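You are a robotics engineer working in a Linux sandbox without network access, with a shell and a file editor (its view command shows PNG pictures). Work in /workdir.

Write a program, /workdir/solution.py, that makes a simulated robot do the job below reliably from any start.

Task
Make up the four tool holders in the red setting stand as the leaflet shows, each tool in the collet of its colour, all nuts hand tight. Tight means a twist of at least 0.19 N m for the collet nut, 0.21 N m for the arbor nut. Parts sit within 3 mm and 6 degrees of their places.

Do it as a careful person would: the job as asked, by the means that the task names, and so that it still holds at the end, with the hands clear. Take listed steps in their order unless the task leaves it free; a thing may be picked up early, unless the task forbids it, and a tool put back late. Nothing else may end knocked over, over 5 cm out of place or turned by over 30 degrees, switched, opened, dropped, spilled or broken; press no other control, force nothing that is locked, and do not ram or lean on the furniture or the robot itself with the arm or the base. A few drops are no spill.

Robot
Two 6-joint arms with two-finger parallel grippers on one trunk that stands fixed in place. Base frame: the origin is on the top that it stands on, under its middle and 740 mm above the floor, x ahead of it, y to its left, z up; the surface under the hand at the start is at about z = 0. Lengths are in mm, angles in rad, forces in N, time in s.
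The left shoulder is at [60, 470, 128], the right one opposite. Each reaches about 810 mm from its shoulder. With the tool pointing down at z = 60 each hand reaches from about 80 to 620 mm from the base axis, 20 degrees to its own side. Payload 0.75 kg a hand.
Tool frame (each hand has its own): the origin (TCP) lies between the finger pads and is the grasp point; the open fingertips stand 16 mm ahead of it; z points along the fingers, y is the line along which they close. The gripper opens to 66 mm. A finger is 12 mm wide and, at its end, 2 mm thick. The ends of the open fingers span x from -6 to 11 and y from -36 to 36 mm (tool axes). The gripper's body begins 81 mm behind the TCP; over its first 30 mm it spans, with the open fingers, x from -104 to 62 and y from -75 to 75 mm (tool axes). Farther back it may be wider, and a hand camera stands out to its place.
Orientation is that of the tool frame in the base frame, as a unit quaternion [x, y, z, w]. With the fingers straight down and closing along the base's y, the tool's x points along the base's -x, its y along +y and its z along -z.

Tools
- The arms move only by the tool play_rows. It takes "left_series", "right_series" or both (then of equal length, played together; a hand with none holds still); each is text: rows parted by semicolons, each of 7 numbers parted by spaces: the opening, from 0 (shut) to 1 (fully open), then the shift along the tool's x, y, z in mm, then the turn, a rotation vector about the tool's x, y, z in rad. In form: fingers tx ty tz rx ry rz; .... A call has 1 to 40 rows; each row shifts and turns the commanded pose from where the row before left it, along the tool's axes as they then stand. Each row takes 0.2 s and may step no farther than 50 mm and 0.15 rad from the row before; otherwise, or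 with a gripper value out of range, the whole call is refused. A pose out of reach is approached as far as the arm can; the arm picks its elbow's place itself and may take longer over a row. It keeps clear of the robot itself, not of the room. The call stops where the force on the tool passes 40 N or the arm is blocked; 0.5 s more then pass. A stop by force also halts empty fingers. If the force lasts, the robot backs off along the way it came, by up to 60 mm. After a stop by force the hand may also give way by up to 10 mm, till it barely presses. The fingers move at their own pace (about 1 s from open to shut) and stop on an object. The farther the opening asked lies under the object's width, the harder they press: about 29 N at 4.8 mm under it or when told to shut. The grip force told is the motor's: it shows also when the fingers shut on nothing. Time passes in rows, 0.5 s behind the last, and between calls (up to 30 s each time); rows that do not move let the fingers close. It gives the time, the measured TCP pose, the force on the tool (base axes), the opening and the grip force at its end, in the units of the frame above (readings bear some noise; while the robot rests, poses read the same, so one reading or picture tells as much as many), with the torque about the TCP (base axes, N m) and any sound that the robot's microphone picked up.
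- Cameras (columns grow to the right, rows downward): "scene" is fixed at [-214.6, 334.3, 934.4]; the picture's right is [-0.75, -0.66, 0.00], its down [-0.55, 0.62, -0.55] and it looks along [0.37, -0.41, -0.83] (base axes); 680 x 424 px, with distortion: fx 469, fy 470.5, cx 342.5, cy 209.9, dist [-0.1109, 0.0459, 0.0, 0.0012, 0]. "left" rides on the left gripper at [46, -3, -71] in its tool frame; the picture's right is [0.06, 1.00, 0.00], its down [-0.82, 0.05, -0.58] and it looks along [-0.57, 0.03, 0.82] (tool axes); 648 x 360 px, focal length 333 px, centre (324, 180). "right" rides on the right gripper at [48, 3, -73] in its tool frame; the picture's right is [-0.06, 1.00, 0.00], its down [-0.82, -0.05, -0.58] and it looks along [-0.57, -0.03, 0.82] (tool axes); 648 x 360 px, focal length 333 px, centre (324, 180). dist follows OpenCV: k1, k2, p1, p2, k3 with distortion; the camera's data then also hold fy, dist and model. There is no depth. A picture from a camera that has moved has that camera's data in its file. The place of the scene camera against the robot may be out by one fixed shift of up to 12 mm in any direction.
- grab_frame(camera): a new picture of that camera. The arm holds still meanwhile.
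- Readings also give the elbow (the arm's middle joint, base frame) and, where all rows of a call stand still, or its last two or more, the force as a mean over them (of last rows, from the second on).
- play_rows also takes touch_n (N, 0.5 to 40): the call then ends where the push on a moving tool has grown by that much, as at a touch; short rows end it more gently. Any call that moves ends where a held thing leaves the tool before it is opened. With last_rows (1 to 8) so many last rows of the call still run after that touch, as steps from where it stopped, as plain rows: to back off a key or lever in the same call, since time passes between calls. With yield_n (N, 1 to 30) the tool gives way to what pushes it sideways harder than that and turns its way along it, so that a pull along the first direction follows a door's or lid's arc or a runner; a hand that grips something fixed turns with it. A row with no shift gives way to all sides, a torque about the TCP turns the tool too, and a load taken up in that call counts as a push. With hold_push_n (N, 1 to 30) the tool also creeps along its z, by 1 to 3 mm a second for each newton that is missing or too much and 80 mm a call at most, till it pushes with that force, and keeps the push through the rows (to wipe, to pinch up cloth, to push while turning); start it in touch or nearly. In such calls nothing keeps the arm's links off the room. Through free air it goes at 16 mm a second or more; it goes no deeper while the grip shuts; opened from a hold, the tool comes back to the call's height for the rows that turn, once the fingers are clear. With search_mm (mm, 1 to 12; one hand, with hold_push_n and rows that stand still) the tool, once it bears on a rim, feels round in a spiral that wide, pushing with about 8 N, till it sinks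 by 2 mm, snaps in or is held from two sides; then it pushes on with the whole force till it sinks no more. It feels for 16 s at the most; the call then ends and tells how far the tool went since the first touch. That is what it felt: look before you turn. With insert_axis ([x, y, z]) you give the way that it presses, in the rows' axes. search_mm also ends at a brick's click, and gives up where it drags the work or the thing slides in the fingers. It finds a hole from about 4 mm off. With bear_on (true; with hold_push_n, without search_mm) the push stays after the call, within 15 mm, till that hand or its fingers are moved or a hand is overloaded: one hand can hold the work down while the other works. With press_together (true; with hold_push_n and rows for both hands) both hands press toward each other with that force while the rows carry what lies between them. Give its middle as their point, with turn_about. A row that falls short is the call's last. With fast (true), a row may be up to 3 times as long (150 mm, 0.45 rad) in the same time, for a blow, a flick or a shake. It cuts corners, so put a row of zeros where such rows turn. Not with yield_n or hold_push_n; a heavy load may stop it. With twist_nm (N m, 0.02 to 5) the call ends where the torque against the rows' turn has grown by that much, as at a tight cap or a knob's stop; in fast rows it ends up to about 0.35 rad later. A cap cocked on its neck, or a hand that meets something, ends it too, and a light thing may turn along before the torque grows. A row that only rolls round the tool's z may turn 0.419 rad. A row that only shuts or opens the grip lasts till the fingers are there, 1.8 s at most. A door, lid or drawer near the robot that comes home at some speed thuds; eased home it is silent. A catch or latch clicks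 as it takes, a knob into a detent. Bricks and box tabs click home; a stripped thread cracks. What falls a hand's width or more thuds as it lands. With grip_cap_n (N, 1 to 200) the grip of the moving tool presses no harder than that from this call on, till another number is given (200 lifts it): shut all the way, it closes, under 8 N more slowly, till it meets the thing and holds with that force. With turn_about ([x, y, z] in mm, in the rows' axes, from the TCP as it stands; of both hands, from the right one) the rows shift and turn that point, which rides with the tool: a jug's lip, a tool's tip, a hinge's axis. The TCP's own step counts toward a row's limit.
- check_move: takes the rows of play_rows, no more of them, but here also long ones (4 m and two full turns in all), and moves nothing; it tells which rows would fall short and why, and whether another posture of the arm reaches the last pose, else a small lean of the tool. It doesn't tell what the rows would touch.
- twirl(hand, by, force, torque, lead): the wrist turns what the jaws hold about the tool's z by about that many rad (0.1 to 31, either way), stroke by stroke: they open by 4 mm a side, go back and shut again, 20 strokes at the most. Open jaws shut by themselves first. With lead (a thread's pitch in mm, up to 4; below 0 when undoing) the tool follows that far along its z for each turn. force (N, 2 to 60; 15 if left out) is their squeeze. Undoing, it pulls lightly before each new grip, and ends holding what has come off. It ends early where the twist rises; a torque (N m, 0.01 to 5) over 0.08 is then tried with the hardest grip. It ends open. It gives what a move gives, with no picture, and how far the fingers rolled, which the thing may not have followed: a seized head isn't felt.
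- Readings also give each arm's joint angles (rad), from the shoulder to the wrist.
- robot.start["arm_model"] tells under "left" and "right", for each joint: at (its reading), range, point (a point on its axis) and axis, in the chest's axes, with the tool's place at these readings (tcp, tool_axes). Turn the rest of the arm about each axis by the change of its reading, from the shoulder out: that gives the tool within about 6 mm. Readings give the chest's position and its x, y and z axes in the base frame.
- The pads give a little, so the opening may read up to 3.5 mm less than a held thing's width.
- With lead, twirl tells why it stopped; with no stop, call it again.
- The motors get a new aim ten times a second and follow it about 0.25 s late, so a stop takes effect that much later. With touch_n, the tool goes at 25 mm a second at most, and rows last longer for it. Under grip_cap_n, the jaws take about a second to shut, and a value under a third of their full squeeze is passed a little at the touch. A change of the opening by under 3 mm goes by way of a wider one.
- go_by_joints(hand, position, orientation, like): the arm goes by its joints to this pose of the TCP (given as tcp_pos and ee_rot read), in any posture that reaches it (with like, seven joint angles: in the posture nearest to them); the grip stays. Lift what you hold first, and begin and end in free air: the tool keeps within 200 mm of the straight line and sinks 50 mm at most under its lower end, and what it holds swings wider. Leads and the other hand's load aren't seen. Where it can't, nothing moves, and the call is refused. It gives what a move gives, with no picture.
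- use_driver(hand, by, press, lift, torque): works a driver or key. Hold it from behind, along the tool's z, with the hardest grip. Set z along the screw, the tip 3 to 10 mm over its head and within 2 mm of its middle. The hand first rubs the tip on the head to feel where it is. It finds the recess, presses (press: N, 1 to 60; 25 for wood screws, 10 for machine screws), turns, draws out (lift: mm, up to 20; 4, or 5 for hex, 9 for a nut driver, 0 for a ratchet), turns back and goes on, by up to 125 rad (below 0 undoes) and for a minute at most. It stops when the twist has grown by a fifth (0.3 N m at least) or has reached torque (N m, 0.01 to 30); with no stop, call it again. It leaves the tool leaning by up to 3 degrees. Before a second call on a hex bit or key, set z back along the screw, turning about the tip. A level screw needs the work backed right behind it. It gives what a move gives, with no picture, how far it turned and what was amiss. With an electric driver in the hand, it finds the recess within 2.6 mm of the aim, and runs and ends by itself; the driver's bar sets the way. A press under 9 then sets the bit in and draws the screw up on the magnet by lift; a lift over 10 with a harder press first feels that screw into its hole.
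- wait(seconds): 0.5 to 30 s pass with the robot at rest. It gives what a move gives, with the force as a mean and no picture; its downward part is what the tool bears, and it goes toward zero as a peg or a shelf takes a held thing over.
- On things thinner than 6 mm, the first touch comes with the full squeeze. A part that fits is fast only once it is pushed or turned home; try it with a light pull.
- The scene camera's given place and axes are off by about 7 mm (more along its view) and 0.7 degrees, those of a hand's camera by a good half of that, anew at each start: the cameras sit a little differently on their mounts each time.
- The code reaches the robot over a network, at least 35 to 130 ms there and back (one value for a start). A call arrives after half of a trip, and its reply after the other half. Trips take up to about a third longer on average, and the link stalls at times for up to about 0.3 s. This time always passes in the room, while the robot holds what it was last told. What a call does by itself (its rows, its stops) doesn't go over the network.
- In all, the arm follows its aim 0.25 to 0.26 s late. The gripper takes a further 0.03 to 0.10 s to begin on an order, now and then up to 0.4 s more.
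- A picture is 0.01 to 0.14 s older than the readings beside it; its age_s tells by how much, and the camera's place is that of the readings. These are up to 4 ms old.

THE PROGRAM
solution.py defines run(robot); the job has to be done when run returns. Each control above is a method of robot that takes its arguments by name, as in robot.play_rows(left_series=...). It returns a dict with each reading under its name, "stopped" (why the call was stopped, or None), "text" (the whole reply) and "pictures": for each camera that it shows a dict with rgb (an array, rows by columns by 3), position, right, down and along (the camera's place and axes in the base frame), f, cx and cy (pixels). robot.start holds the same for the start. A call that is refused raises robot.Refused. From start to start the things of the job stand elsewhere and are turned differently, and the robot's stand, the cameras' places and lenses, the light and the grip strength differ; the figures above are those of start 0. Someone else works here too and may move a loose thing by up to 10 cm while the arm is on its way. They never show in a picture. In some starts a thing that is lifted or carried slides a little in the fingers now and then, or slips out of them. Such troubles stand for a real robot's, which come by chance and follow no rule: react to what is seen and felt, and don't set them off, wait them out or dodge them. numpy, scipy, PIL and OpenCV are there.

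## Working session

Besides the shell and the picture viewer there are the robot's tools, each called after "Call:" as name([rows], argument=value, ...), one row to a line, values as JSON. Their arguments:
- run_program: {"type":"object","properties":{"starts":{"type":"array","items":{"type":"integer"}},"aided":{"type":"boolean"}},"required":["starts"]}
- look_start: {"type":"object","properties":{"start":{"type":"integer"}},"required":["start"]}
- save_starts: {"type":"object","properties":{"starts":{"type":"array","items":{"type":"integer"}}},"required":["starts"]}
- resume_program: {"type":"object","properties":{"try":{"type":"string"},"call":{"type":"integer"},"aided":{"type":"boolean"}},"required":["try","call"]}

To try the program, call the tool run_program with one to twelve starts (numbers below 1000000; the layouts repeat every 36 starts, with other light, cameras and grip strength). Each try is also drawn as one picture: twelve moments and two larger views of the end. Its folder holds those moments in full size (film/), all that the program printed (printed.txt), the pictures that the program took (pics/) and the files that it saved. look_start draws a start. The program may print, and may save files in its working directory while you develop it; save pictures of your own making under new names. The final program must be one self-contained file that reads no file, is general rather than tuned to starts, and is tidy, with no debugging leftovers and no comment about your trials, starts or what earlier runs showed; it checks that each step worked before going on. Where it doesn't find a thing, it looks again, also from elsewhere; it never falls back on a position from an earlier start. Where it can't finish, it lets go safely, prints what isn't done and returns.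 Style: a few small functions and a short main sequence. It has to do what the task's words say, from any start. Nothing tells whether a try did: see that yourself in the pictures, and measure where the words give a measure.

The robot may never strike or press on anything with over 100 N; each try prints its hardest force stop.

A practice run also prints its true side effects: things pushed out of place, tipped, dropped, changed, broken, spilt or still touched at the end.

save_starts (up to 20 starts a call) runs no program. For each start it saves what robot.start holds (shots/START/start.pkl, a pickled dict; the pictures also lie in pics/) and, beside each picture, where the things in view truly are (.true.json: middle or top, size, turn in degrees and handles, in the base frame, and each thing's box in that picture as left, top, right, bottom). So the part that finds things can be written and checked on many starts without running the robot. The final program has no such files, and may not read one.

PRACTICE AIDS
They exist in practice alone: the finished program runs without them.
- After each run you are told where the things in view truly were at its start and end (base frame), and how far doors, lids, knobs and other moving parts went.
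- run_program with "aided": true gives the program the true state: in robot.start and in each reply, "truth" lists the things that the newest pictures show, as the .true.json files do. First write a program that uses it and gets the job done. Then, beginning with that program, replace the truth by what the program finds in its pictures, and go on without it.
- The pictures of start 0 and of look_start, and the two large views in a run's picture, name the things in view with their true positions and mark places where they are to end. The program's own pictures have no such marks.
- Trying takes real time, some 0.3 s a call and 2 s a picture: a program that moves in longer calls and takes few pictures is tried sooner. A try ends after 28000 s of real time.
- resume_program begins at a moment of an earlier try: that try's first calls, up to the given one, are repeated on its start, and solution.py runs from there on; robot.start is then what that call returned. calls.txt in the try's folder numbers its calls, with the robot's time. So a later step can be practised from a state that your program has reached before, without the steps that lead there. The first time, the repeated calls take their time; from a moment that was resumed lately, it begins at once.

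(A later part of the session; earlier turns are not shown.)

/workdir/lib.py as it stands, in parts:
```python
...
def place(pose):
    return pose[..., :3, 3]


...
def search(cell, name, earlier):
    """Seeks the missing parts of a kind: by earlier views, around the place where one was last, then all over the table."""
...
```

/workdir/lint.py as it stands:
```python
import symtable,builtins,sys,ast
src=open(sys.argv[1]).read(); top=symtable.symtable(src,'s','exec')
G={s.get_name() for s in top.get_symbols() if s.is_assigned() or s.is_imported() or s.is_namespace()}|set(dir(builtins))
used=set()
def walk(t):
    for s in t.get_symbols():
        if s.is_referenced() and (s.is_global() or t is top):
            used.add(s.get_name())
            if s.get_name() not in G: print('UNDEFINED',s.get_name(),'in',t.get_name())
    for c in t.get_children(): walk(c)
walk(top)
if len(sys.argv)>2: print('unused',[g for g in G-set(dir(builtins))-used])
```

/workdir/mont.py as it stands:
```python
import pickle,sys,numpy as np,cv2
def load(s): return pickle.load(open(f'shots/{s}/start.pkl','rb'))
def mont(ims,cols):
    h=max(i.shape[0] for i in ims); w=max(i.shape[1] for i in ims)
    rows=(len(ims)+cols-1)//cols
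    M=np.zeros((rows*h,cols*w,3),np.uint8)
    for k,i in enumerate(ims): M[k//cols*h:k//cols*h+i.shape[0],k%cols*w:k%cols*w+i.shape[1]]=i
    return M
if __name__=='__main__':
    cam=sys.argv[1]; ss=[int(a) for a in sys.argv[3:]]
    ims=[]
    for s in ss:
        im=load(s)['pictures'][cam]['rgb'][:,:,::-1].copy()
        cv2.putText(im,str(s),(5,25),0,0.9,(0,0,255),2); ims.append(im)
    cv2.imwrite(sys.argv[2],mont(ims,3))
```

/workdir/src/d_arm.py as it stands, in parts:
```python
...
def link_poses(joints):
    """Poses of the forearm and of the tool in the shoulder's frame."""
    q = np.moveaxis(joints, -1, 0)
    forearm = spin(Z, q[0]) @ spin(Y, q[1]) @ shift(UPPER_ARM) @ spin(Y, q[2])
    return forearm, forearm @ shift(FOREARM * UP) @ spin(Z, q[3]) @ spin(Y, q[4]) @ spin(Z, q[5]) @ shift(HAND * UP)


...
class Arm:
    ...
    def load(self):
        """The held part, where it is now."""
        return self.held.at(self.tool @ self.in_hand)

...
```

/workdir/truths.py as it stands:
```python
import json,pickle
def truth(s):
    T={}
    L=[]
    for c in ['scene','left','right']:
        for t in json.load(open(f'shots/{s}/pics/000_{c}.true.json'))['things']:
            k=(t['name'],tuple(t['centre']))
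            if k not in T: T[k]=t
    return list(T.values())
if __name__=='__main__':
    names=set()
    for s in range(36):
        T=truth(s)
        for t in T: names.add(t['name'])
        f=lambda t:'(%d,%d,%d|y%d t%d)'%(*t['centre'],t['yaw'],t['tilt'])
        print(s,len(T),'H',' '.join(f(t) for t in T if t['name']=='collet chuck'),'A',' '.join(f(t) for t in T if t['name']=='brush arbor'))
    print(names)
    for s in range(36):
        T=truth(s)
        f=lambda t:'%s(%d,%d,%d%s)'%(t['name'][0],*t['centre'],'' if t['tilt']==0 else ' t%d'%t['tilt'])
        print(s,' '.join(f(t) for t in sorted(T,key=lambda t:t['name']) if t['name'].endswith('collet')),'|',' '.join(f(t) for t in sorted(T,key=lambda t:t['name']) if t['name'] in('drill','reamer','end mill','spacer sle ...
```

```bash
cd /workdir; cat > t47.py <<'E'
from off import *
import sys
M=pickle.load(open('runs/023_start13/mov.pkl','rb'))
k=[i for i,m in enumerate(M) if m[7] and m[7][0]=='blue collet']
for i in k[1:12]:
    side,q0,path,cmd,q1,bias,free,held=M[i]
    print(side[0],'goal',path[-1],'miss',((q1-path[-1])*1e3).round(),'lag',((cmd-q1)*1e3).round(),'bias',(bias*1e3).round(),(place(link_poses(q1)[1])-place(link_poses(path[-1])[1])).round(1))
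import collections
C=collections.Counter(); big=[]
for f in glob.glob('runs/023_start*/log.txt'):
    for l in open(f):
        m=re.search(r'settle (\d+) \[(.*)\]',l)
        if m:
            C[int(m[1])]+=1; v=np.array(m[2].split(),float)
            if int(m[1])==8: big.append(v)
print(sorted(C.items())); print(np.array(big))
E
python t47.py
```

```text
r goal [1.12 0.66 0.76 0.11 1.46 0.02] miss [  0.  15. -13.  -2.   9.   2.] lag [  4. -47.   9.   4. -13.  -6.] bias [ -0. -33.  -0.   2. -11.  -2.] [ 0.8  0.8 -4.7]
r goal [1.12 0.7  0.7  0.11 1.5  0.02] miss [-1. -2. -2.  4.  1. -5.] lag [  5. -18.  -7.   0. -10.  -1.] bias [  1. -32.   1.   0. -11.   1.] [0.1 0.1 1.9]
r goal [1.12 0.7  0.7  0.11 1.5  0.02] miss [-1.  5. -2.  0.  4. -3.] lag [  7. -24.  12.  -2. -13.   7.] bias [  3. -34.   3.   0. -13.   3.] [ 0.7 -0.5 -2.4]
r goal [1.12 0.7  0.7  0.11 1.5  0.02] miss [ 1.  5.  3.  0.  1. -1.] lag [  6. -53.   9.  -2. -16.   8.] bias [  3. -40.   2.   0. -14.   4.] [-0.4 -0.1 -4. ]
r goal [1.12 0.7  0.7  0.11 1.5  0.02] miss [  2.  -4. -11.  -1.  -3.   0.] lag [  5. -49.   4.  -1. -12.   8.] bias [  3. -38.   7.   0. -12.   4.] [0.2 2.1 6.2]
r goal [1.12 0.7  0.7  0.11 1.5  0.02] miss [ 2. -2. 14. -1. -5.  2.] lag [ -3. -22.   2.   0.  -5.   5.] bias [  1. -36.   0.   0.  -7.   4.] [-1.1 -0.6 -3.4]
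r goal [1.12 0.7  0.7  0.11 1.5  0.02] miss [ 2.  0. -2.  0.  4.  4.] lag [ -4. -23.  -7.   0.  -8.  -4.] bias [ -0. -36.   1.   0.  -8.  -0.] [-1.   0.   0.5]
r goal [1.12 0.7  0.7  0.11 1.5  0.02] miss [ 2.  1.  5.  2. -3.  0.] lag [ -6. -24.   6.  -2.  -7.  -5.] bias [ -2. -36.  -1.   0.  -7.  -1.] [-1.2  0.6 -2.1]
r goal [1.12 0.7  0.7  0.11 1.5  0.02] miss [  1.   0. -20.   2.  15.  -1.] lag [ -6. -50.  10.  -4. -19.  -4.] bias [ -2. -36.   9.  -2. -17.  -1.] [-0.7  0.3  6.2]
r goal [1.12 0.7  0.67 0.11 1.52 0.02] miss [-2. -2.  2. -2. -4. -4.] lag [ -4. -21.  -2.  -2. -11.  -0.] bias [ -2. -36.   9.  -2. -17.  -1.] [ 1.6 -0.3  0.6]
r goal [1.12 0.65 0.76 0.11 1.45 0.02] miss [ -1.  21. -27.  -1.  15.  -2.] lag [ -3. -52.  22.  -0. -19.   6.] bias [  0. -39.  13.   0. -17.   2.] [ 1.4  1.7 -3.6]
[(1, 306), (2, 88), (3, 37), (4, 25), (5, 9), (6, 4), (7, 5), (8, 18)]
[[-0.86 -1.22 -3.24]
 [-2.57 -1.31  0.89]
 [-0.06 -1.22 -1.32]
 [ 0.36 -0.19  1.52]
 [ 1.43  0.11  3.01]
 [ 0.35  0.39 -0.45]
 [ 0.39  0.07  2.16]
 [-1.51 -0.2   1.63]
 [ 2.29 -0.75  1.07]
 [ 0.88 -0.76  0.74]
 [-0.63  1.13  1.2 ]
 [-1.02  0.87  4.41]
 [ 1.54  0.9   0.63]
 [-0.65  0.47  6.17]
 [ 0.36 -0.77 -3.67]
 [ 0.95  1.6  -3.59]
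 [ 0.9  -0.56  0.36]
 [ 0.45  0.56  0.43]]
```

```bash
cd /workdir; grep -n "found\|follow up\|look .*bor\|look chuck\|gone" runs/023_start16/log.txt | grep -v "collet\|brush\|nut\|washer\|spacer\|drill\|reamer\|mill" | cut -c1-150 | head -50
```

```text
13:[ 144.3 c136 p31] found chuck 0.59 [348.54 408.13  19.75] [0.79 0.61 0.01]
14:[ 144.3 c136 p31] found chuck 0.49 [248.91 247.31  21.32] [ 0.49 -0.87  0.  ]
15:[ 144.3 c136 p31] found chuck 0.38 [390.91  34.3   20.61] [-0.75  0.66  0.01]
17:[ 144.3 c136 p31] found arbor 0.35 [474.19 351.13  22.32] [-0.72  0.69 -0.02]
20:[ 177.4 c140 p32] look chuck pic [31] match 0.56 [-1.1   0.29  2.88] at [353.29 412.69  22.39] [ 0.81  0.59 -0.03]
21:[ 177.4 c140 p32] look chuck pic [31] match 0.26 [-0.14  0.24  1.63] at [369.87 425.17  21.75] [-0.8 -0.6  0. ]
22:[ 177.4 c140 p32] look arbor pic [31] match 0.35 [-0.22  0.47  1.88] at [353.98 413.14  21.75] [0.8 0.6 0. ]
23:[ 177.4 c140 p32] look arbor pic [31] match 0.29 [-0.39  0.51  1.88] at [369.68 425.35  21.75] [-0.79 -0.62  0.01]
24:[ 180.8 c144 p33] look chuck pic [32] match 0.33 [-1.48 -0.29  1.31] at [250.88 240.66  22.39] [ 0.48 -0.88 -0.03]
25:[ 180.8 c144 p33] look chuck pic [32] match 0.27 [-1.41 -0.9   0.29] at [260.84 222.65  21.75] [-0.49  0.87  0.  ]
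26:[ 180.8 c144 p33] look arbor pic [32] match 0.31 [-1.37 -0.37  0.66] at [251.13 240.65  22.18] [ 0.49 -0.87 -0.02]
27:[ 180.8 c144 p33] look arbor pic [32] match 0.23 [-0.43 -0.18  1.  ] at [261.81 223.37  22.59] [-0.48  0.87 -0.03]
28:[ 183.3 c148 p34] look chuck pic [33] match 0.44 [-0.15  0.59  2.03] at [385.33  39.69  22.4 ] [-0.75  0.66 -0.03]
29:[ 183.3 c148 p34] look chuck pic [33] match 0.31 [0.35 1.15 0.61] at [370.66  53.29  21.74] [ 0.75 -0.66  0.03]
30:[ 183.3 c148 p34] look arbor pic [33] match 0.40 [-0.04  0.72  1.45] at [385.36  39.74  22.4 ] [-0.75  0.66 -0.03]
31:[ 183.3 c148 p34] look arbor pic [33] match 0.33 [0.04 0.75 1.2 ] at [370.45  53.    21.74] [ 0.74 -0.67  0.04]
32:[ 186.7 c152 p35] look chuck pic [34] match 0.21 [ 0.72 -1.96 -0.69] at [479.74 344.59  22.24] [-0.72  0.69  0.04]
33:[ 186.7 c152 p35] look chuck pic [34] match 0.21 [ 2.75 -0.99 -0.13] at [467.31 359.38  21.75] [ 0.73 -0.68  0.  ]
34:[ 186.7 c152 p35] look arbor pic [34] match 0.27 [ 1.73 -1.92 -0.56] at [480.8  344.69  21.75] [-0.73  0.68  0.  ]
35:[ 186.7 c152 p35] look arbor pic [34] match 0.20 [ 2.3  -1.35 -0.03] at [466.83 358.98  22.08] [ 0.72 -0.69  0.01]
40:[ 186.7 c152 p35] follow up arbor 0.38 [476.24 353.13  24.33]
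41:[ 219.5 c171 p39] follow up arbor 0.29 [479.23 316.21  24.37]
42:[ 245.8 c193 p43] follow up arbor 0.16 [351.01 169.25  25.24]
43:[ 259.3 c204 p45] follow up arbor 0.10 [336.45  30.74  24.28]
44:[ 286.7 c223 p49] follow up arbor 0.31 [295.49 180.27  24.8 ]
45:[ 336.7 c265 p58] follow up arbor 0.18 [391.89 279.66  22.5 ]
46:[ 353.9 c276 p60] follow up arbor 0.15 [417.73 159.8   24.6 ]
47:[ 386.8 c297 p63] follow up arbor 0.36 [ 296.71 -776.48   24.3 ]
48:[ 395.0 c305 p65] follow up arbor 0.33 [ 550.6  -779.84   24.16]
49:[ 483.2 c381 p84] follow up arbor 0.27 [151.58 412.43  25.27]
50:[ 530.5 c420 p93] follow up arbor 0.30 [156.97 500.17  22.91]
51:[ 536.1 c428 p95] found arbor 0.38 [148.83 543.45 106.76] [ 1.   -0.01  0.04]
52:[ 564.9 c432 p96] look arbor pic [95] match 0.29 [-3.25 -0.15 -0.08] at [138.94 543.38 106.2 ] [ 1.   -0.01  0.07]
53:[ 567.5 c436 p97] look arbor pic [96] match 0.09 [ 0.48 -3.99 -1.01] at [142.68 539.3  105.24] [1.   0.02 0.08]
54:[ 570.4 c440 p98] look arbor pic [97] match 0.00 [-0.73 -1.12 -0.3 ] at [141.48 541.97 106.  ] [1.   0.06 0.07]
57:[ 570.4 c440 p98] follow up arbor 0.19 [142.57 531.31  24.29]
58:[ 582.8 c452 p101] follow up arbor 0.27 [162.69 504.04  25.07]
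59:[ 589.6 c460 p103] follow up arbor 0.26 [162.41 471.8   25.27]
60:[ 607.7 c476 p107] follow up arbor 0.50 [459.29 369.54  25.83]
61:[ 617.3 c484 p109] follow up arbor 0.06 [ 99.81 561.69  24.94]
62:[ 658.7 c516 p117] follow up arbor 0.30 [375.14 338.77  24.8 ]
63:[ 667.7 c524 p119] follow up arbor 0.16 [284.77 264.29  22.62]
64:[ 766.5 c611 p140] follow up arbor 0.28 [ 139.86 -779.94   25.07]
67:[ 825.7 c655 p149] follow up arbor 0.29 [116.71 560.77  24.4 ]
68:[ 838.4 c667 p152] follow up arbor 0.25 [159.98 439.99  24.64]
69:[ 861.4 c691 p158] follow up arbor 0.30 [161.18 488.14  24.99]
70:[ 882.0 c711 p163] follow up arbor 0.16 [291.9  255.15  24.7 ]
71:[ 890.1 c719 p165] follow up arbor 0.08 [358.16 259.72  24.53]
72:[ 907.7 c731 p168] follow up arbor 0.50 [438.32 251.57  23.96]
73:[ 912.5 c739 p170] follow up arbor 0.36 [471.   347.14  22.2 ]
```

```bash
cd /workdir && wc -l src/*.py dev/hooks.py dev/r7.py && cat build.sh && cat dev/r7.py && cat dev/hooks.py
```

```text
   101 src/a_geometry.py
   226 src/b_solids.py
   213 src/c_vision.py
   221 src/d_arm.py
   180 src/e_room.py
   282 src/f_cell.py
    95 src/g_find.py
   228 src/h_parts.py
   159 src/i_plan.py
   452 src/j_work.py
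    80 dev/hooks.py
    15 dev/r7.py
  2252 total
#!/bin/sh
cd /workdir; cat src/[a-z]_*.py > lib.py; cat lib.py dev/hooks.py "$@" > solution.py; python lint.py solution.py

@guarded
def run(robot):
    cell=Cell(robot)
    views=[v for arm in cell.arms for v in calibrate(cell,arm,10)]
    survey(cell,views)
    save('cal',([a.errors for a in cell.arms],cell.stand,[(s[0].side,)+s[1:] for s in cell.sightings],[a.lens.grey for a in cell.arms]))
    dbg([n for n in KINDS if cell.missing(n)]); checkpoint(cell,'survey')
    tell_holders_apart(cell)
    seek_missing(cell,earlier=views)
    to_do=list(JOBS)
    try: assemble(cell,to_do)
    except Trouble as e: dbg('GAVE UP',e); print('GAVE UP',e,to_do[0])
    for arm in cell.arms: cell.park(arm)
JOBS=LEAFLET
# ---- development hooks
import pickle as _pk, time as _time, os as _os
np.set_printoptions(suppress=True, linewidth=200, precision=2)
_LOG=open('log.txt','w'); _T=[0.0]; _N=[0]; _CALLS=[0]; _TRUTH=[None]; _MOV=[]
_HL=open('held.txt','w'); _ARMS=[]
_init=Arm.__init__
def init(s,*a): _init(s,*a); _ARMS.append(s)
Arm.__init__=init
def dbg(*a):
    print('[%6.1f c%d p%d]'%(_T[0],_CALLS[0],_N[0]),*a,file=_LOG,flush=True)
class Spy:
    def __init__(s,robot): s._r=robot; s.start=robot.start; s.Refused=robot.Refused; _TRUTH[0]=robot.start.get('truth')
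    def __getattr__(s,name):
        f=getattr(s._r,name)
        def call(**kw):
            r=f(**kw); _CALLS[0]+=1; _T[0]=r.get('t',_T[0])
            if r.get('truth'): _TRUTH[0]=r['truth']
            if name=='check_move':
                if 'every row is in reach' not in r['text']: dbg('  CHECK',r['text'][:300].replace('\n',' '))
                return r
            for arm in _ARMS:
                if arm.held is not None and name!='grab_frame' and _TRUTH[0]:
                    q=np.delete(r[arm.side+'_joint angles'],2)*[-arm.sign,1,1,-arm.sign,1,-arm.sign]; b=arm.held.at(arm.tool_at(q+arm.offsets)@arm.in_hand)
                    T=[t for t in _TRUTH[0] if tname(t)==b.name]; t=min(T,key=lambda t:length(t['centre']-b.centre)) if T else None
                    print('[%6.1f c%d]'%(_T[0],_CALLS[0]),name,b.name,b.centre.round(1),'%.1f'%np.degrees(np.arccos(b.axis[2])),'true',t and (t['centre'],t['tilt']),'gap',r[arm.side+'_finger_gap'],'F',r[arm.side+'_wrist_force'],file=_HL,flush=True)
            if name not in ('grab_frame','go_by_joints') and (name!='play_rows' or 'hold_push_n' in kw or r['stopped'] or 'out of reach' in r['text']):
                side=kw.get('hand') or ('left' if 'left_series' in kw else 'right')
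                dbg('  CALL',name,[k for k in kw if 'series' not in k],'stopped',r['stopped'],'|',short(r,side))
            elif name=='play_rows' and ('ound' in r['text'] or 'heard' in r['text']): dbg('  SOUND',short(r,'left' if 'left_series' in kw else 'right'))
            return r
        return call
def short(r,side):
    keep=[l for l in r['text'].split('\n') if not l.startswith(('left_','right_','chest','t:','stops so','stopped')) and 'joints allow' not in l]
    return ' '.join(keep)[:420]+' F%s T%s gap %s'%(r.get(side+'_wrist_force'),r.get(side+'_ft_torque'),r.get(side+'_finger_gap'))
_look=Arm.look
def look(s):
    v=_look(s); v.n=_N[0]; _N[0]+=1
    _os.makedirs('v',exist_ok=True); cv2.imwrite('v/%03d.png'%v.n,v.rgb[...,::-1])
    _pk.dump(dict(side=s.side,reading=v.reading,gap=v.gap,errors=s.errors,built_mount=s.built_mount,shoulder=s.built_shoulder,grey=s.lens.grey,truth=_TRUTH[0],t=_T[0],call=_CALLS[0],
                  held=None if s.held is None else (s.held.name,s.in_hand)),open('v/%03d.pkl'%v.n,'wb'))
    return v
Arm.look=look
_follow=Arm.follow
def follow(s,path,free=True,**kw):
    q0=s.reading; r=_follow(s,path,free,**kw)
    _MOV.append((s.side,q0,np.array(path)-s.offsets,s.command.copy(),s.reading,s.bias.copy(),free,None if s.held is None else (s.held.name,s.held.at(s.in_hand).centre))); return r
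Arm.follow=follow
_fit=fit_edges
def save(name,obj): _pk.dump(obj,open(name+'.pkl','wb'))
class _P(_pk.Pickler):
    def persistent_id(s,o):
        if isinstance(o,type) and globals().get(o.__name__) is o: return ('g',o.__name__)
        if isinstance(o,Spy): return ('r',)
        if isinstance(o,Solid):
            own=[k for k in KINDS if KINDS[k].solid is o]
            return ('s',own[0]) if own else ('g',[k for k,v in globals().items() if v is o][0])
def checkpoint(cell,name):
    _P(open('ck_%s.pkl'%name,'wb')).dump((cell,_CALLS[0],_N[0],_T[0])); dbg('CHECKPOINT',name,'call',_CALLS[0])
def restore(robot,path):
    class U(_pk.Unpickler):
        def persistent_load(s,p): return globals()[p[1]] if p[0]=='g' else robot if p[0]=='r' else KINDS[p[1]].solid
    cell,_CALLS[0],_N[0],_T[0]=U(open(path,'rb')).load(); return cell
def tr(*names):
    for t in _TRUTH[0] or []:
        if any(n in t['name'] for n in names): dbg('   TRUE',t['name'],t['centre'],'yaw',t['yaw'],'tilt',t['tilt'],t.get('foot_top_z'))

def guarded(f):
    def run(robot):
        import traceback
        try: f(Spy(robot))
        except Exception as e:
            dbg(traceback.format_exc()); print('EXC',repr(e)[:100])
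        save('mov',_MOV); dbg('END cpu %.0f'%_time.process_time())
    return run
def trn(thing):
    T=[t for t in _TRUTH[0] or [] if tname(t)==thing.name]
    if T:
        t=min(T,key=lambda t:length(np.array(t['centre'])-thing.centre)); dbg('   TRUE',t['name'],t['centre'],'yaw',t['yaw'],'tilt',t['tilt'],t.get('foot_top_z'))

def tname(t): return {'collet chuck':'chuck','brush arbor':'arbor','spacer sleeve':'spacer','deburring brush':'brush','brush washer':'washer'}.get(t['name'],t['name'])
```

```bash
cd /workdir && cat src/a_*.py src/b_*.py src/c_*.py
```

```text
"""Makes up the four tool holders in the red setting stand.

Both arms first calibrate their joints and hand cameras on the stand and survey the table. Each part is then
looked at from close by, carried to its place in the leaflet's order and checked there.
Lengths are in mm, angles in rad. A pose is a 4 x 4 matrix; a part's z runs along its axis, upward when fitted.
"""
from contextlib import suppress

import cv2
import numpy as np
from scipy.optimize import least_squares
from scipy.spatial.transform import Rotation

X, Y, Z = 0, 1, 2
UP = np.array([0.0, 0.0, 1.0])


class Trouble(Exception):
    """A step did not work."""


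# ---------------------------------------------------------------- poses

def spin(axis, angle):
    """Pose(s) turned about one axis."""
    i, j = (axis + 1) % 3, (axis + 2) % 3
    pose = np.zeros(np.shape(angle) + (4, 4))
    pose[..., axis, axis] = pose[..., 3, 3] = 1
    pose[..., i, i] = pose[..., j, j] = np.cos(angle)
    pose[..., j, i] = np.sin(angle)
    pose[..., i, j] = -np.sin(angle)
    return pose


def shift(vector):
    pose = np.tile(np.eye(4), np.shape(vector)[:-1] + (1, 1))
    pose[..., :3, 3] = vector
    return pose


def inverse(pose):
    return np.linalg.inv(pose)


def place(pose):
    return pose[..., :3, 3]


def carried(pose, points):
    """Points of a frame, given in the frame's parent."""
    return points @ np.swapaxes(pose[..., :3, :3], -1, -2) + pose[..., None, :3, 3]


def to_twist(pose):
    """A pose as rotation vector and shift."""
    return np.concatenate([Rotation.from_matrix(pose[..., :3, :3]).as_rotvec(), place(pose)], -1)


def from_twist(twist):
    pose = shift(twist[..., 3:])
    pose[..., :3, :3] = Rotation.from_rotvec(twist[..., :3]).as_matrix()
    return pose


def length(vector):
    return np.linalg.norm(vector, axis=-1)


def unit(vector):
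    return vector / (length(vector)[..., None] + 1e-12)


def pointing(point, axis):
    """Pose(s) at a point with z along an axis."""
    axis = np.asarray(axis, float)
    lean = np.arctan2(length(axis[..., :2]), axis[..., 2])
    return shift(point) @ spin(Z, np.arctan2(axis[..., 1], axis[..., 0])) @ spin(Y, lean)


def grid(*axes):
    """All combinations of the given values, one per row."""
    return np.stack(np.meshgrid(*axes, indexing="ij"), -1).reshape(-1, len(axes)).astype(float)


def span(low, high, step):
    return np.linspace(low, high, int(np.ceil(abs(high - low) / step)) + 1)


def circle(count):
    return np.arange(count) * 2 * np.pi / count


def spread(rows, count):
    """So many of the rows, as far from each other as can be by their first three columns."""
    chosen, distance = [0], length(rows[:, :3] - rows[0, :3])
    while len(chosen) < count:
        chosen.append(distance.argmax())
        distance = np.minimum(distance, length(rows[:, :3] - rows[chosen[-1], :3]))
    return rows[chosen]


# ---------------------------------------------------------------- shapes

# Look of each material: hue and its tolerance (degrees), range of saturation, range of brightness (table = 1).
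MATERIALS = {
    "any": (0, 999, -1, 9, -1, 99),
    "steel": (0, 999, -1, 9, -1, 99),
    "dark": (0, 999, -1, 9, -1, 0.55),
    "white": (0, 999, -1, 0.2, 0.6, 99),
    "red": (4, 14, 0.45, 9, 0.15, 99),
    "wood": (32, 10, 0.22, 0.6, 0.5, 99),
    "yellow": (51, 14, 0.45, 9, 0.45, 99),
    "brass": (40, 15, 0.5, 9, 0.2, 99),
    "green": (115, 45, 0.28, 9, 0.15, 99),
    "teal": (180, 14, 0.25, 9, 0.15, 99),
    "blue": (224, 18, 0.3, 9, 0.15, 99),
}
NAMES = list(MATERIALS)
LOOKS = np.array(list(MATERIALS.values()), np.float32)


class Solid:
    """A turned part. Its outline lists (radius, height, material from there on): outward, up and back in."""

    def __init__(self, *outline):
        self.start = np.array([corner[:2] for corner in outline], float)
        step = np.roll(self.start, -1, 0) - self.start
        self.size = length(step)
        self.way = unit(step)
        self.normal = self.way[:, ::-1] * [1, -1]
        self.offset = (self.normal * self.start).sum(1)
        self.material = np.array([NAMES.index(corner[2]) for corner in outline])
        self.radius, self.top = self.start.max(0)
        self.bottom = self.start[:, 1].min()
        self.middle = (self.top + self.bottom) / 2
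        self.bound = np.hypot(self.radius, self.top - self.middle)
        self.skin = self.surface(2.0)

    def surface(self, step):
        """Points spread over the surface."""
        rings = np.vstack([a + span(0, size, step)[:, None] * way for a, way, size in zip(self.start, self.way, self.size)])
        points = [(r * np.cos(a), r * np.sin(a), h) for r, h in rings for a in circle(int(2 * np.pi * r / step) + 1)]
        return np.array(points)

    def holds(self, points):
        """Whether points lie well inside the material."""
        inside = cv2.erode(cv2.fillPoly(np.zeros((200, 64), np.uint8), [np.round(self.start + [0, 80]).astype(np.int32)], 1), np.ones((5, 5)))
        return inside[np.clip(points[:, Z] + 80.5, 0, 199).astype(int), np.minimum(length(points[:, :2]) + 0.5, 63).astype(int)] > 0

    def cast(self, eye, rays):
        """Distance to the surface along unit rays (infinite for a miss) and the stretch of the outline that is hit."""
        out, up = self.normal.T
        a, b, c = (rays[:, :2] ** 2).sum(1)[:, None], rays[:, :2] @ eye[:2, None], eye[:2] @ eye[:2]
        u, v = self.offset - up * eye[2], up * rays[:, 2:]
        root = out ** 2 * (b * b - a * c) + 2 * b * u * v + a * u * u + c * v * v
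        reach = -(out ** 2 * b + u * v + out * np.sqrt(np.abs(root))) / (out ** 2 * a - v * v + 1e-15)
        r = np.sqrt(np.abs(a * reach ** 2 + 2 * b * reach + c)) - self.start[:, 0]
        h = eye[2] + reach * rays[:, 2:] - self.start[:, 1]
        along = r * self.way[:, 0] + h * self.way[:, 1]
        hit = (root >= -1e-9) & (reach > 0) & (np.abs(r * out + h * up) < 0.01) & (along >= 0) & (along <= self.size)
        reach = np.where(hit, reach, np.inf)
        return reach.min(1), reach.argmin(1)

    def edges(self, eye, step):
        """Points on rims and contours as seen from the eye, their tangents and the two stretches that meet there."""
        points, tangents, stretches = [], [], []
        for i, ((r, h), (out, up), way) in enumerate(zip(self.start, self.normal, self.way)):
            if r > 0:
                a = circle(int(np.clip(2 * np.pi * r / step, 12, 64)))
                points.append(np.c_[r * np.cos(a), r * np.sin(a), h + 0 * a])
                tangents.append(np.c_[-np.sin(a), np.cos(a), 0 * a])
                stretches.append(np.tile([i, (i - 1) % len(self.start)], (len(a), 1)))
            cosine = (self.offset[i] - up * eye[2]) / (out * length(eye[:2]) + 1e-9)
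            if out > 0.3 and abs(cosine) < 1:
                count = int(np.clip(self.size[i] / step, 1, 16))
                line = self.start[i] + (np.arange(count)[:, None] + 0.5) / count * self.size[i] * way
                for a in np.arctan2(eye[1], eye[0]) + np.array([-1, 1]) * np.arccos(cosine):
                    points.append(line[:, [0, 0, 1]] * [np.cos(a), np.sin(a), 1])
                    tangents.append(np.tile(way[[0, 0, 1]] * [np.cos(a), np.sin(a), 1], (count, 1)))
                    stretches.append(np.full((count, 2), i))
        return np.vstack(points), np.vstack(tangents), np.vstack(stretches)


def ring(inner, outer, height, wall, face):
    """A ring; its radii are given at the bottom and at the top."""
    return Solid((inner[0], 0, face), (outer[0], 0, wall), (outer[1], height, face), (inner[1], height, wall))


def holder(*nose):
    """A steep-taper holder; its origin lies on the face of the flange that rests on the pot."""
    return Solid((0, -70, "steel"), (4, -70, "steel"), (5.5, -67, "steel"), (5.5, -63, "steel"), (3.5, -61, "steel"),
                 (3.5, -53, "steel"), (8, -53, "steel"), (16.1, 0, "dark"), (22.75, 0, "dark"), (22.75, 19.9, "dark"),
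                 *[(r, h, "steel") for r, h in nose])


def collet(bore, colour):
    return Solid((bore, 0, "steel"), (9.3, 0, "steel"), (12.3, 21, colour), (12.5, 21, colour), (12.5, 30.8, colour),
                 (9.8, 30.8, colour), (9.5, 33.8, colour), (bore + 1.1, 33.8, colour), (bore, 32.5, colour), (bore, 21, "steel"))


def cutter(radius, height, colour, flutes="steel"):
    return Solid((0, 0, "steel"), (radius, 0, "steel"), (radius, 44, colour), (radius, 50.3, "steel"),
                 (radius, 52, flutes), (radius, height, "steel"), (0, height, "steel"))


POT = Solid((8, 13, "red"), (26.66, 13, "red"), (26.66, 83.4, "red"), (26.06, 84, "red"), (17.08, 84, "red"))
POT_PITCH = 85.0
CHUCK = holder((16, 19.9), (16, 43.5), (15.55, 55.5), (13.55, 55.5), (9.7, 34.2), (0, 34.2))
ARBOR = holder((17.9, 19.9), (17.9, 34.2), (8, 34.2), (8, 71.6), (5.8, 71.6), (5.8, 83.3), (0, 83.3))
COLLET_NUT = Solid((16, 0, "dark"), (21.25, 0, "dark"), (21.25, 16, "dark"), (19.6, 17.7, "dark"), (19.15, 21.6, "dark"),
                   (11, 21.6, "dark"), (11, 16.3, "dark"), (16, 16.3, "dark"))
BRUSH = Solid((9.05, 0, "steel"), (15.5, 0, "teal"), (27.3, 0.5, "any"), (27.4, 12.5, "teal"), (15.5, 14.2, "steel"), (9.1, 14.2, "steel"))
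RACK_POT = Solid((8, 10, "any"), (26.5, 10, "any"), (26.5, 80, "white"), (17.3, 80, "any"))
RACK_PITCH = 90.0
SOCKET = ring((6.8, 6.8), (20, 20), 16, "any", "any")


class Kind:
    """A kind of part. Its mark is the material that it is sought by; the mark's middle lies at some height of its axis."""

    def __init__(self, name, solid, count, mark, mark_height):
        self.name, self.solid, self.count, self.mark, self.mark_height = name, solid, count, mark, mark_height
        self.edge_points, self.tangents, self.face_points, self.signs = map(np.float32, zip(*map(self.aspect, span(0.02, 3.12, 0.2))))

    def aspect(self, lean, count=40):
        """The part as seen at an angle to its axis: edge points, their tangents, and points on (+) and off (-) its mark."""
        eye = np.array([300 * np.sin(lean), 0, 300 * np.cos(lean) + self.mark_height])
        points, tangents, _ = self.solid.edges(eye, 3.0)
        seen = self.solid.cast(eye, unit(points - eye))[0] > length(points - eye) - 1.5
        edges = spread(np.c_[points, tangents][seen], count)
        faces = np.vstack([self.solid.skin, self.solid.skin * [1.3, 1.3, 1]])
        reach, stretch = self.solid.cast(eye, unit(faces - eye))
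        seen = reach > length(faces - eye) - 1
        marked = np.isfinite(reach) & (self.solid.material[stretch] == NAMES.index(self.mark))
        on = faces[seen & marked] if np.any(seen & marked) else self.mark_height * UP[None]
        faces = np.vstack([spread(on, 12), spread(faces[seen & ~marked], 12)])
        return edges[:, :3] - self.mark_height * UP, edges[:, 3:], faces - self.mark_height * UP, np.repeat([1 / 12, -1 / 12], 12)


KINDS = {kind.name: kind for kind in [
    Kind("brush", BRUSH, 1, "teal", 12),
    Kind("arbor nut", ring((7.2, 6.35), (15.2, 15.55), 13.8, "red", "red"), 1, "red", 10),
    Kind("yellow collet", collet(4.3, "yellow"), 1, "yellow", 28),
    Kind("blue collet", collet(5.3, "blue"), 1, "blue", 28),
    Kind("green collet", collet(6.3, "green"), 1, "green", 28),
    Kind("collet nut", COLLET_NUT, 3, "dark", 14),
    Kind("washer", ring((8.6, 8.3), (17.7, 17.9), 9, "steel", "white"), 1, "white", 8),
    Kind("spacer", ring((8.7, 9.1), (15.05, 14.6), 15.9, "brass", "steel"), 1, "brass", 10),
    Kind("reamer", cutter(5, 100, "blue"), 1, "blue", 47),
    Kind("end mill", cutter(6, 83, "green"), 1, "green", 47),
    Kind("drill", cutter(4, 95, "yellow", "brass"), 1, "yellow", 47),
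    Kind("arbor", ARBOR, 1, "dark", 10),
    Kind("chuck", CHUCK, 3, "dark", 10),
]}
HOLDERS, NUTS = ("chuck", "arbor"), ("collet nut", "arbor nut")
COLLETS, CUTTERS = ("yellow collet", "blue collet", "green collet"), ("drill", "reamer", "end mill")

# Heights of the parts' origins over the table: when fitted, and when the fingers let go of them or begin to screw.
SEATED = {**dict.fromkeys(HOLDERS, 84), **dict.fromkeys(COLLETS + CUTTERS, 118),
          "collet nut": 131, "spacer": 118, "brush": 134, "washer": 148, "arbor nut": 157}
LET_GO = {**SEATED, **dict.fromkeys(HOLDERS, 99), **dict.fromkeys(COLLETS, 125), "collet nut": 137, "arbor nut": 165}
KEY_HEIGHT = 7.0
WEIGHTS = {"chuck": 5.5, "arbor": 6.0, "collet nut": 1.2}


class Thing:
    """A solid at a pose. A part notes whether it is fitted and turned home, a nut also the turns that it is wound on."""

    def __init__(self, name, solid, pose):
        self.name, self.solid, self.pose = name, solid, pose
        self.fitted = self.turned = False
        self.wound = 0.0

    @property
    def centre(self):
        return place(self.pose) + self.solid.middle * self.axis

    @property
    def axis(self):
        return self.pose[:3, Z]

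    def at(self, pose):
        return Thing(self.name, self.solid, pose)

    def skin(self):
        return carried(self.pose, self.solid.skin)

    def top(self):
        return self.skin()[:, Z].max()

    def underside(self):
        return self.skin()[:, Z].min()

    @property
    def foot(self):
        """The point of the axis that enters first."""
        return place(self.pose) + self.solid.bottom * self.axis


def overlap(thing, others):
    """Whether a thing takes up room that another one has."""
    for other in others:
        if length(other.centre - thing.centre) < thing.solid.bound + other.solid.bound:
            between = inverse(other.pose) @ thing.pose
            inside = other.solid.holds(carried(between, thing.solid.skin)), thing.solid.holds(carried(inverse(between), other.solid.skin))
            alike = other.solid is thing.solid or other.name in HOLDERS and thing.name in HOLDERS
            if max(map(np.mean, inside)) > 0.08 or alike and length(other.centre - thing.centre) < max(15, 1.2 * thing.solid.radius):
                return True
    return False


def first_hits(things, eye, rays):
    """For each ray: distance, number of the thing (-1 for none), stretch and material of the first surface."""
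    reach = np.full(len(rays), np.inf)
    which, stretch, material = np.full(len(rays), -1), np.full(len(rays), -1), np.zeros(len(rays), int)
    for number, thing in enumerate(things):
        offset = thing.centre - eye
        near = np.flatnonzero(offset @ offset - np.maximum(rays @ offset, 0) ** 2 < thing.solid.bound ** 2)
        if len(near):
            turn = thing.pose[:3, :3]
            distance, hit = thing.solid.cast((eye - place(thing.pose)) @ turn, rays[near] @ turn)
            nearer = distance < reach[near]
            near, hit = near[nearer], hit[nearer]
            reach[near], which[near], stretch[near], material[near] = distance[nearer], number, hit, thing.solid.material[hit]
    return reach, which, stretch, material


# ---------------------------------------------------------------- pictures

WIDTH, HEIGHT = 648, 360
# Outline of a finger as its camera sees it: tool x, y beyond half the opening, z.
FINGER_OUTLINE = np.array([[18.5, 27.8, -40], [8.2, 0.3, 16], [-1.5, -0.3, 16], [-21.2, 4.4, -50]])


# Plans of the table have rows along x and columns along y.
PLAN_CORNER, PLAN_SHAPE, PLAN_CELL = np.array([-120.0, -860.0]), (440, 820), 2.0


def plan_cells(points):
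    index = np.clip(np.round((points[..., :2] - PLAN_CORNER) / PLAN_CELL), 0, np.array(PLAN_SHAPE) - 1).astype(int)
    return index[..., 0], index[..., 1]


def plan_points(marked, height):
    """The marked cells of a plan as points on a level."""
    cells = np.argwhere(marked)
    return np.c_[cells * PLAN_CELL + PLAN_CORNER, np.full(len(cells), height)]


def likeness(hsv, material):
    """How well colours fit materials (by number), from 0 to 1."""
    hue, tolerance, pale, rich, dim, bright = np.moveaxis(LOOKS[material], -1, 0)
    h, s, v = np.moveaxis(hsv, -1, 0)
    margin = np.minimum((tolerance - np.abs((h - hue + 180) % 360 - 180)) / 8, np.minimum(s - pale, rich - s) / 0.2)
    return np.clip(0.5 + np.minimum(margin, np.minimum(v - dim, bright - v) / 0.2), 0, 1)


def sample(image, pixels):
    """Values of a picture between its pixels; these come as a table of rows and columns."""
    return cv2.remap(image, pixels.astype(np.float32), None, cv2.INTER_LINEAR, borderMode=cv2.BORDER_REPLICATE)


class View:
    """A hand camera's picture. Its pose follows the arm's calibration."""

    def __init__(self, arm, rgb, reading, gap):
        self.arm, self.rgb, self.reading, self.gap = arm, rgb, reading, gap
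        self.update()

    def update(self):
        self.tool = self.arm.tool_at(self.reading + self.arm.offsets)
        self.pose = self.tool @ self.arm.mount
        self.eye = place(self.pose)
        self.free = self.arm.lens.between_fingers(self.arm.mount, self.gap)

    def project(self, points):
        return self.arm.lens.project((points - self.eye) @ self.pose[:3, :3])

    def rays(self, pixels):
        return self.arm.lens.rays(pixels) @ self.pose[:3, :3].T

    def on_level(self, pixels, height):
        rays = self.rays(pixels)
        return self.eye + rays * ((height - self.eye[Z]) / np.minimum(rays[..., 2:], -0.01))

    def shows(self, pixels):
        return lookup(self.free, pixels)

    def hsv(self, colours):
        return cv2.cvtColor((colours / self.arm.lens.grey).astype(np.float32), cv2.COLOR_RGB2HSV)

    def mask(self, material):
        return likeness(self.hsv(self.rgb), NAMES.index(material))

    def plan(self, image, height):
        """A picture of this view, laid onto a level; zero where it is not seen or too far off."""
        lens = self.arm.lens
        level = np.array([[0, PLAN_CELL, PLAN_CORNER[X]], [PLAN_CELL, 0, PLAN_CORNER[Y]], [0, 0, height], [0, 0, 1]])
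        onto = np.array([[lens.focal, 0, lens.centre[0]], [0, lens.focal, lens.centre[1]], [0, 0, 1]]) @ inverse(self.pose)[:3] @ level
        plan = cv2.warpPerspective(image.astype(np.float32), onto, PLAN_SHAPE[::-1], flags=cv2.INTER_LINEAR | cv2.WARP_INVERSE_MAP)
        rows, columns = np.ogrid[:PLAN_SHAPE[0], :PLAN_SHAPE[1]]
        below = (self.eye[:2] - PLAN_CORNER) / PLAN_CELL
        near = (rows - below[X]) ** 2 + (columns - below[Y]) ** 2 < (1.6 * (self.eye[Z] - height) / PLAN_CELL) ** 2
        return plan * (near & (onto[2, 0] * columns + onto[2, 1] * rows + onto[2, 2] > 0))


def lookup(mask, pixels):
    """A picture mask at pixels; those outside take the values of its border."""
    column, row = np.moveaxis(np.clip(np.round(pixels), 0, [WIDTH - 1, HEIGHT - 1]).astype(int), -1, 0)
    return mask[row, column]


class Lens:
    def __init__(self, picture):
        self.focal = picture["f"]
        self.centre = np.array([picture["cx"], picture["cy"]]) - 0.5
        self.grey = np.full(3, 170.0)

    def project(self, points):
        depth = points[..., 2:]
        return np.where(depth > 5, points[..., :2] / np.maximum(depth, 5) * self.focal + self.centre, -1e4)

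    def rays(self, pixels):
        flat = (pixels - self.centre) / self.focal
        return unit(np.concatenate([flat, np.ones_like(flat[..., :1])], -1))

    def finger_corners(self, mount, gap, side):
        return self.project(carried(inverse(mount), (FINGER_OUTLINE + [0, gap / 2, 0]) * [1, side, 1]))

    def between_fingers(self, mount, gap):
        """The part of the picture that the fingers leave free."""
        free = np.zeros((HEIGHT, WIDTH), np.uint8)
        free[3:-3, 3:-3] = 1
        for side in (-1, 1):
            outer, upper, lower, inner = self.finger_corners(mount, gap, side)
            wedge = np.array([upper + 900 * unit(outer - upper), upper, lower, lower + 900 * unit(inner - lower)], np.int32)
            cv2.fillPoly(free, [wedge], 0)
            cv2.polylines(free, [wedge], True, 0, 9)
        return free.astype(bool)

    def balance(self, views):
        """Takes the table's grey as the measure of colour and brightness."""
        colours = np.vstack([view.rgb[::4, ::4][view.free[::4, ::4]] for view in views]).astype(float)
        plain = colours[(np.ptp(colours, axis=1) < 0.25 * colours.max(1)) & (colours.max(1) > 70)]
        self.grey = np.median(plain, axis=0)


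def visible_edges(view, things, others):
    """Edge points of the things in a view, a step across each (a pixel, or more from close by) and the materials on either side."""
    points, tangents, stretches, owners = [], [], [], []
    for number, thing in enumerate(things):
        eye = carried(inverse(thing.pose), view.eye[None])[0]
        p, t, s = thing.solid.edges(eye, 4 * max(110, length(thing.centre - view.eye)) / view.arm.lens.focal)
        points.append(carried(thing.pose, p))
        tangents.append(t @ thing.pose[:3, :3].T)
        stretches.append(s)
        owners.append(np.full(len(p), number))
    points, tangents, stretches, owners = map(np.concatenate, (points, tangents, stretches, owners))
    pixels = view.project(points)
    across = unit(view.project(points + 0.1 * tangents) - pixels)[:, ::-1] * [1, -1]
    across *= np.maximum(1, 110 / length(points - view.eye))[:, None]
    shown = view.shows(pixels)
    points, stretches, owners, pixels, across = (a[shown] for a in (points, stretches, owners, pixels, across))
    beside = pixels + np.array([-2.2, -0.3, 0.3, 2.2])[:, None, None] * across
    _, which, stretch, material = (a.reshape(4, -1) for a in first_hits(things + others, view.eye, view.rays(beside).reshape(-1, 3)))
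    face = which * 100 + stretch
    borders = ((which[1:3] == owners) & (stretch[1:3, :, None] == stretches).any(2)).any(0) & (face[1] != face[2])
    outline = (which[1] != which[2]) | (material[1] != material[2])
    wide = (face[0] == face[1]) & (face[2] == face[3])
    keep = borders & (wide | outline & (material[0] == material[1]) & (material[2] == material[3]))
    return points[keep], across[keep], material[[0, 3]].T[keep]


def find_edges(view, pixels, across, materials, window):
    """Seeks the picture's edge across each expected one: how far off it lies (pixels) and how sure it is (0 to 1)."""
    steps = np.arange(-window - 2.5, window + 2.6, 0.5)
    line = pixels[:, None] + steps[:, None] * across[:, None]
    along = across[:, None, ::-1] * [1, -1]
    colours = sum(sample(view.rgb, line + k * along).astype(np.float32) for k in (-1, 0, 1)) / 3
    slope = length(colours[:, 2:] - colours[:, :-2]) / view.arm.lens.grey.mean()
    before, peak, after = slope[:, 2:-4], slope[:, 3:-3], slope[:, 4:-2]
    hsv = view.hsv(colours)
    first, second = likeness(hsv, materials[:, :1]), likeness(hsv, materials[:, 1:])
    distinct = (materials > NAMES.index("steel")) & (materials[:, :1] != materials[:, 1:])
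    sure = peak ** 2 / (peak ** 2 + 0.08 ** 2) * (peak >= before) * (peak >= after) * view.shows(line[:, 4:-4])
    sure *= first[:, :-8] * second[:, 8:] * (1 - 0.7 * distinct[:, :1] * first[:, 8:]) * (1 - 0.7 * distinct[:, 1:] * second[:, :-8])
    best = np.arange(len(pixels)), (sure * peak ** 0.3 * np.exp(-0.5 * (steps[4:-4] / window) ** 2)).argmax(1)
    fine = 0.25 * (after - before)[best] / np.maximum(2 * peak - before - after, 1e-6)[best]
    return steps[4:-4][best[1]] + np.clip(fine, -0.25, 0.25), sure[best]


def edge_equations(view, pose, points, across):
    """Pixel positions of points fixed to a pose, and how these move across their edges with the pose's twist."""
    seen = carried(inverse(view.pose) @ pose, points)
    pixels = view.arm.lens.project(seen)
    pull = np.c_[across, -(across * seen[:, :2]).sum(1) / seen[:, 2]] * view.arm.lens.focal / seen[:, 2:]
    pull = pull @ view.pose[:3, :3].T @ pose[:3, :3]
    return pixels, np.c_[np.cross(points, pull), pull]


def fit_edges(views, things, others, pose, doubt, windows):
    """Moves things, as one body with the given pose, onto their edges in the views.

    The doubt is the covariance of the pose's twist. Returns the new pose, the information that the pictures give
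    on it and the share of the expected edges that was found.
    """
    guess, prior = pose, np.linalg.inv(doubt)
    information, share = np.zeros((6, 6)), 0.0
    for window in windows:
        moved = [thing.at(pose @ inverse(guess) @ thing.pose) for thing in things]
        found = []
        for view in views:
            points, across, materials = visible_edges(view, moved, others)
            if len(points):
                pixels = view.project(points)
                off, sure = find_edges(view, pixels, across, materials, window)
                found.append((view, carried(inverse(pose), points), across / length(across)[:, None] ** 2, pixels + off[:, None] * across, sure))
        if sum(len(entry[1]) for entry in found) < 10:
            return guess, np.zeros((6, 6)), 0.0
        for step in range(4):
            misses, slopes = [], []
            for view, points, across, goal, _ in found:
                pixels, slope = edge_equations(view, pose, points, across)
                misses.append(((goal - pixels) * across).sum(1))
                slopes.append(slope)
            miss, slope, sure = np.concatenate(misses), np.vstack(slopes), np.concatenate([entry[4] for entry in found])
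            scale = max(0.5, window / (1 + 1.5 * step))
            weight = sure / (1 + (miss / scale) ** 2) ** 2 / (1 + scale) ** 2
            information = slope.T @ (slope * weight[:, None])
            pull = slope.T @ (weight * miss) - prior @ to_twist(inverse(guess) @ pose)
            pose = pose @ from_twist(np.linalg.solve(information + prior, pull))
        share = np.mean(sure * (np.abs(miss) < 1.2))
    return pose, information, share


def doubt_of(turn, move):
    """Covariance of a twist from the standard errors of its turn and its shift."""
    return np.diag(np.r_[np.broadcast_to(turn, 3), np.broadcast_to(move, 3)].astype(float) ** 2)
```

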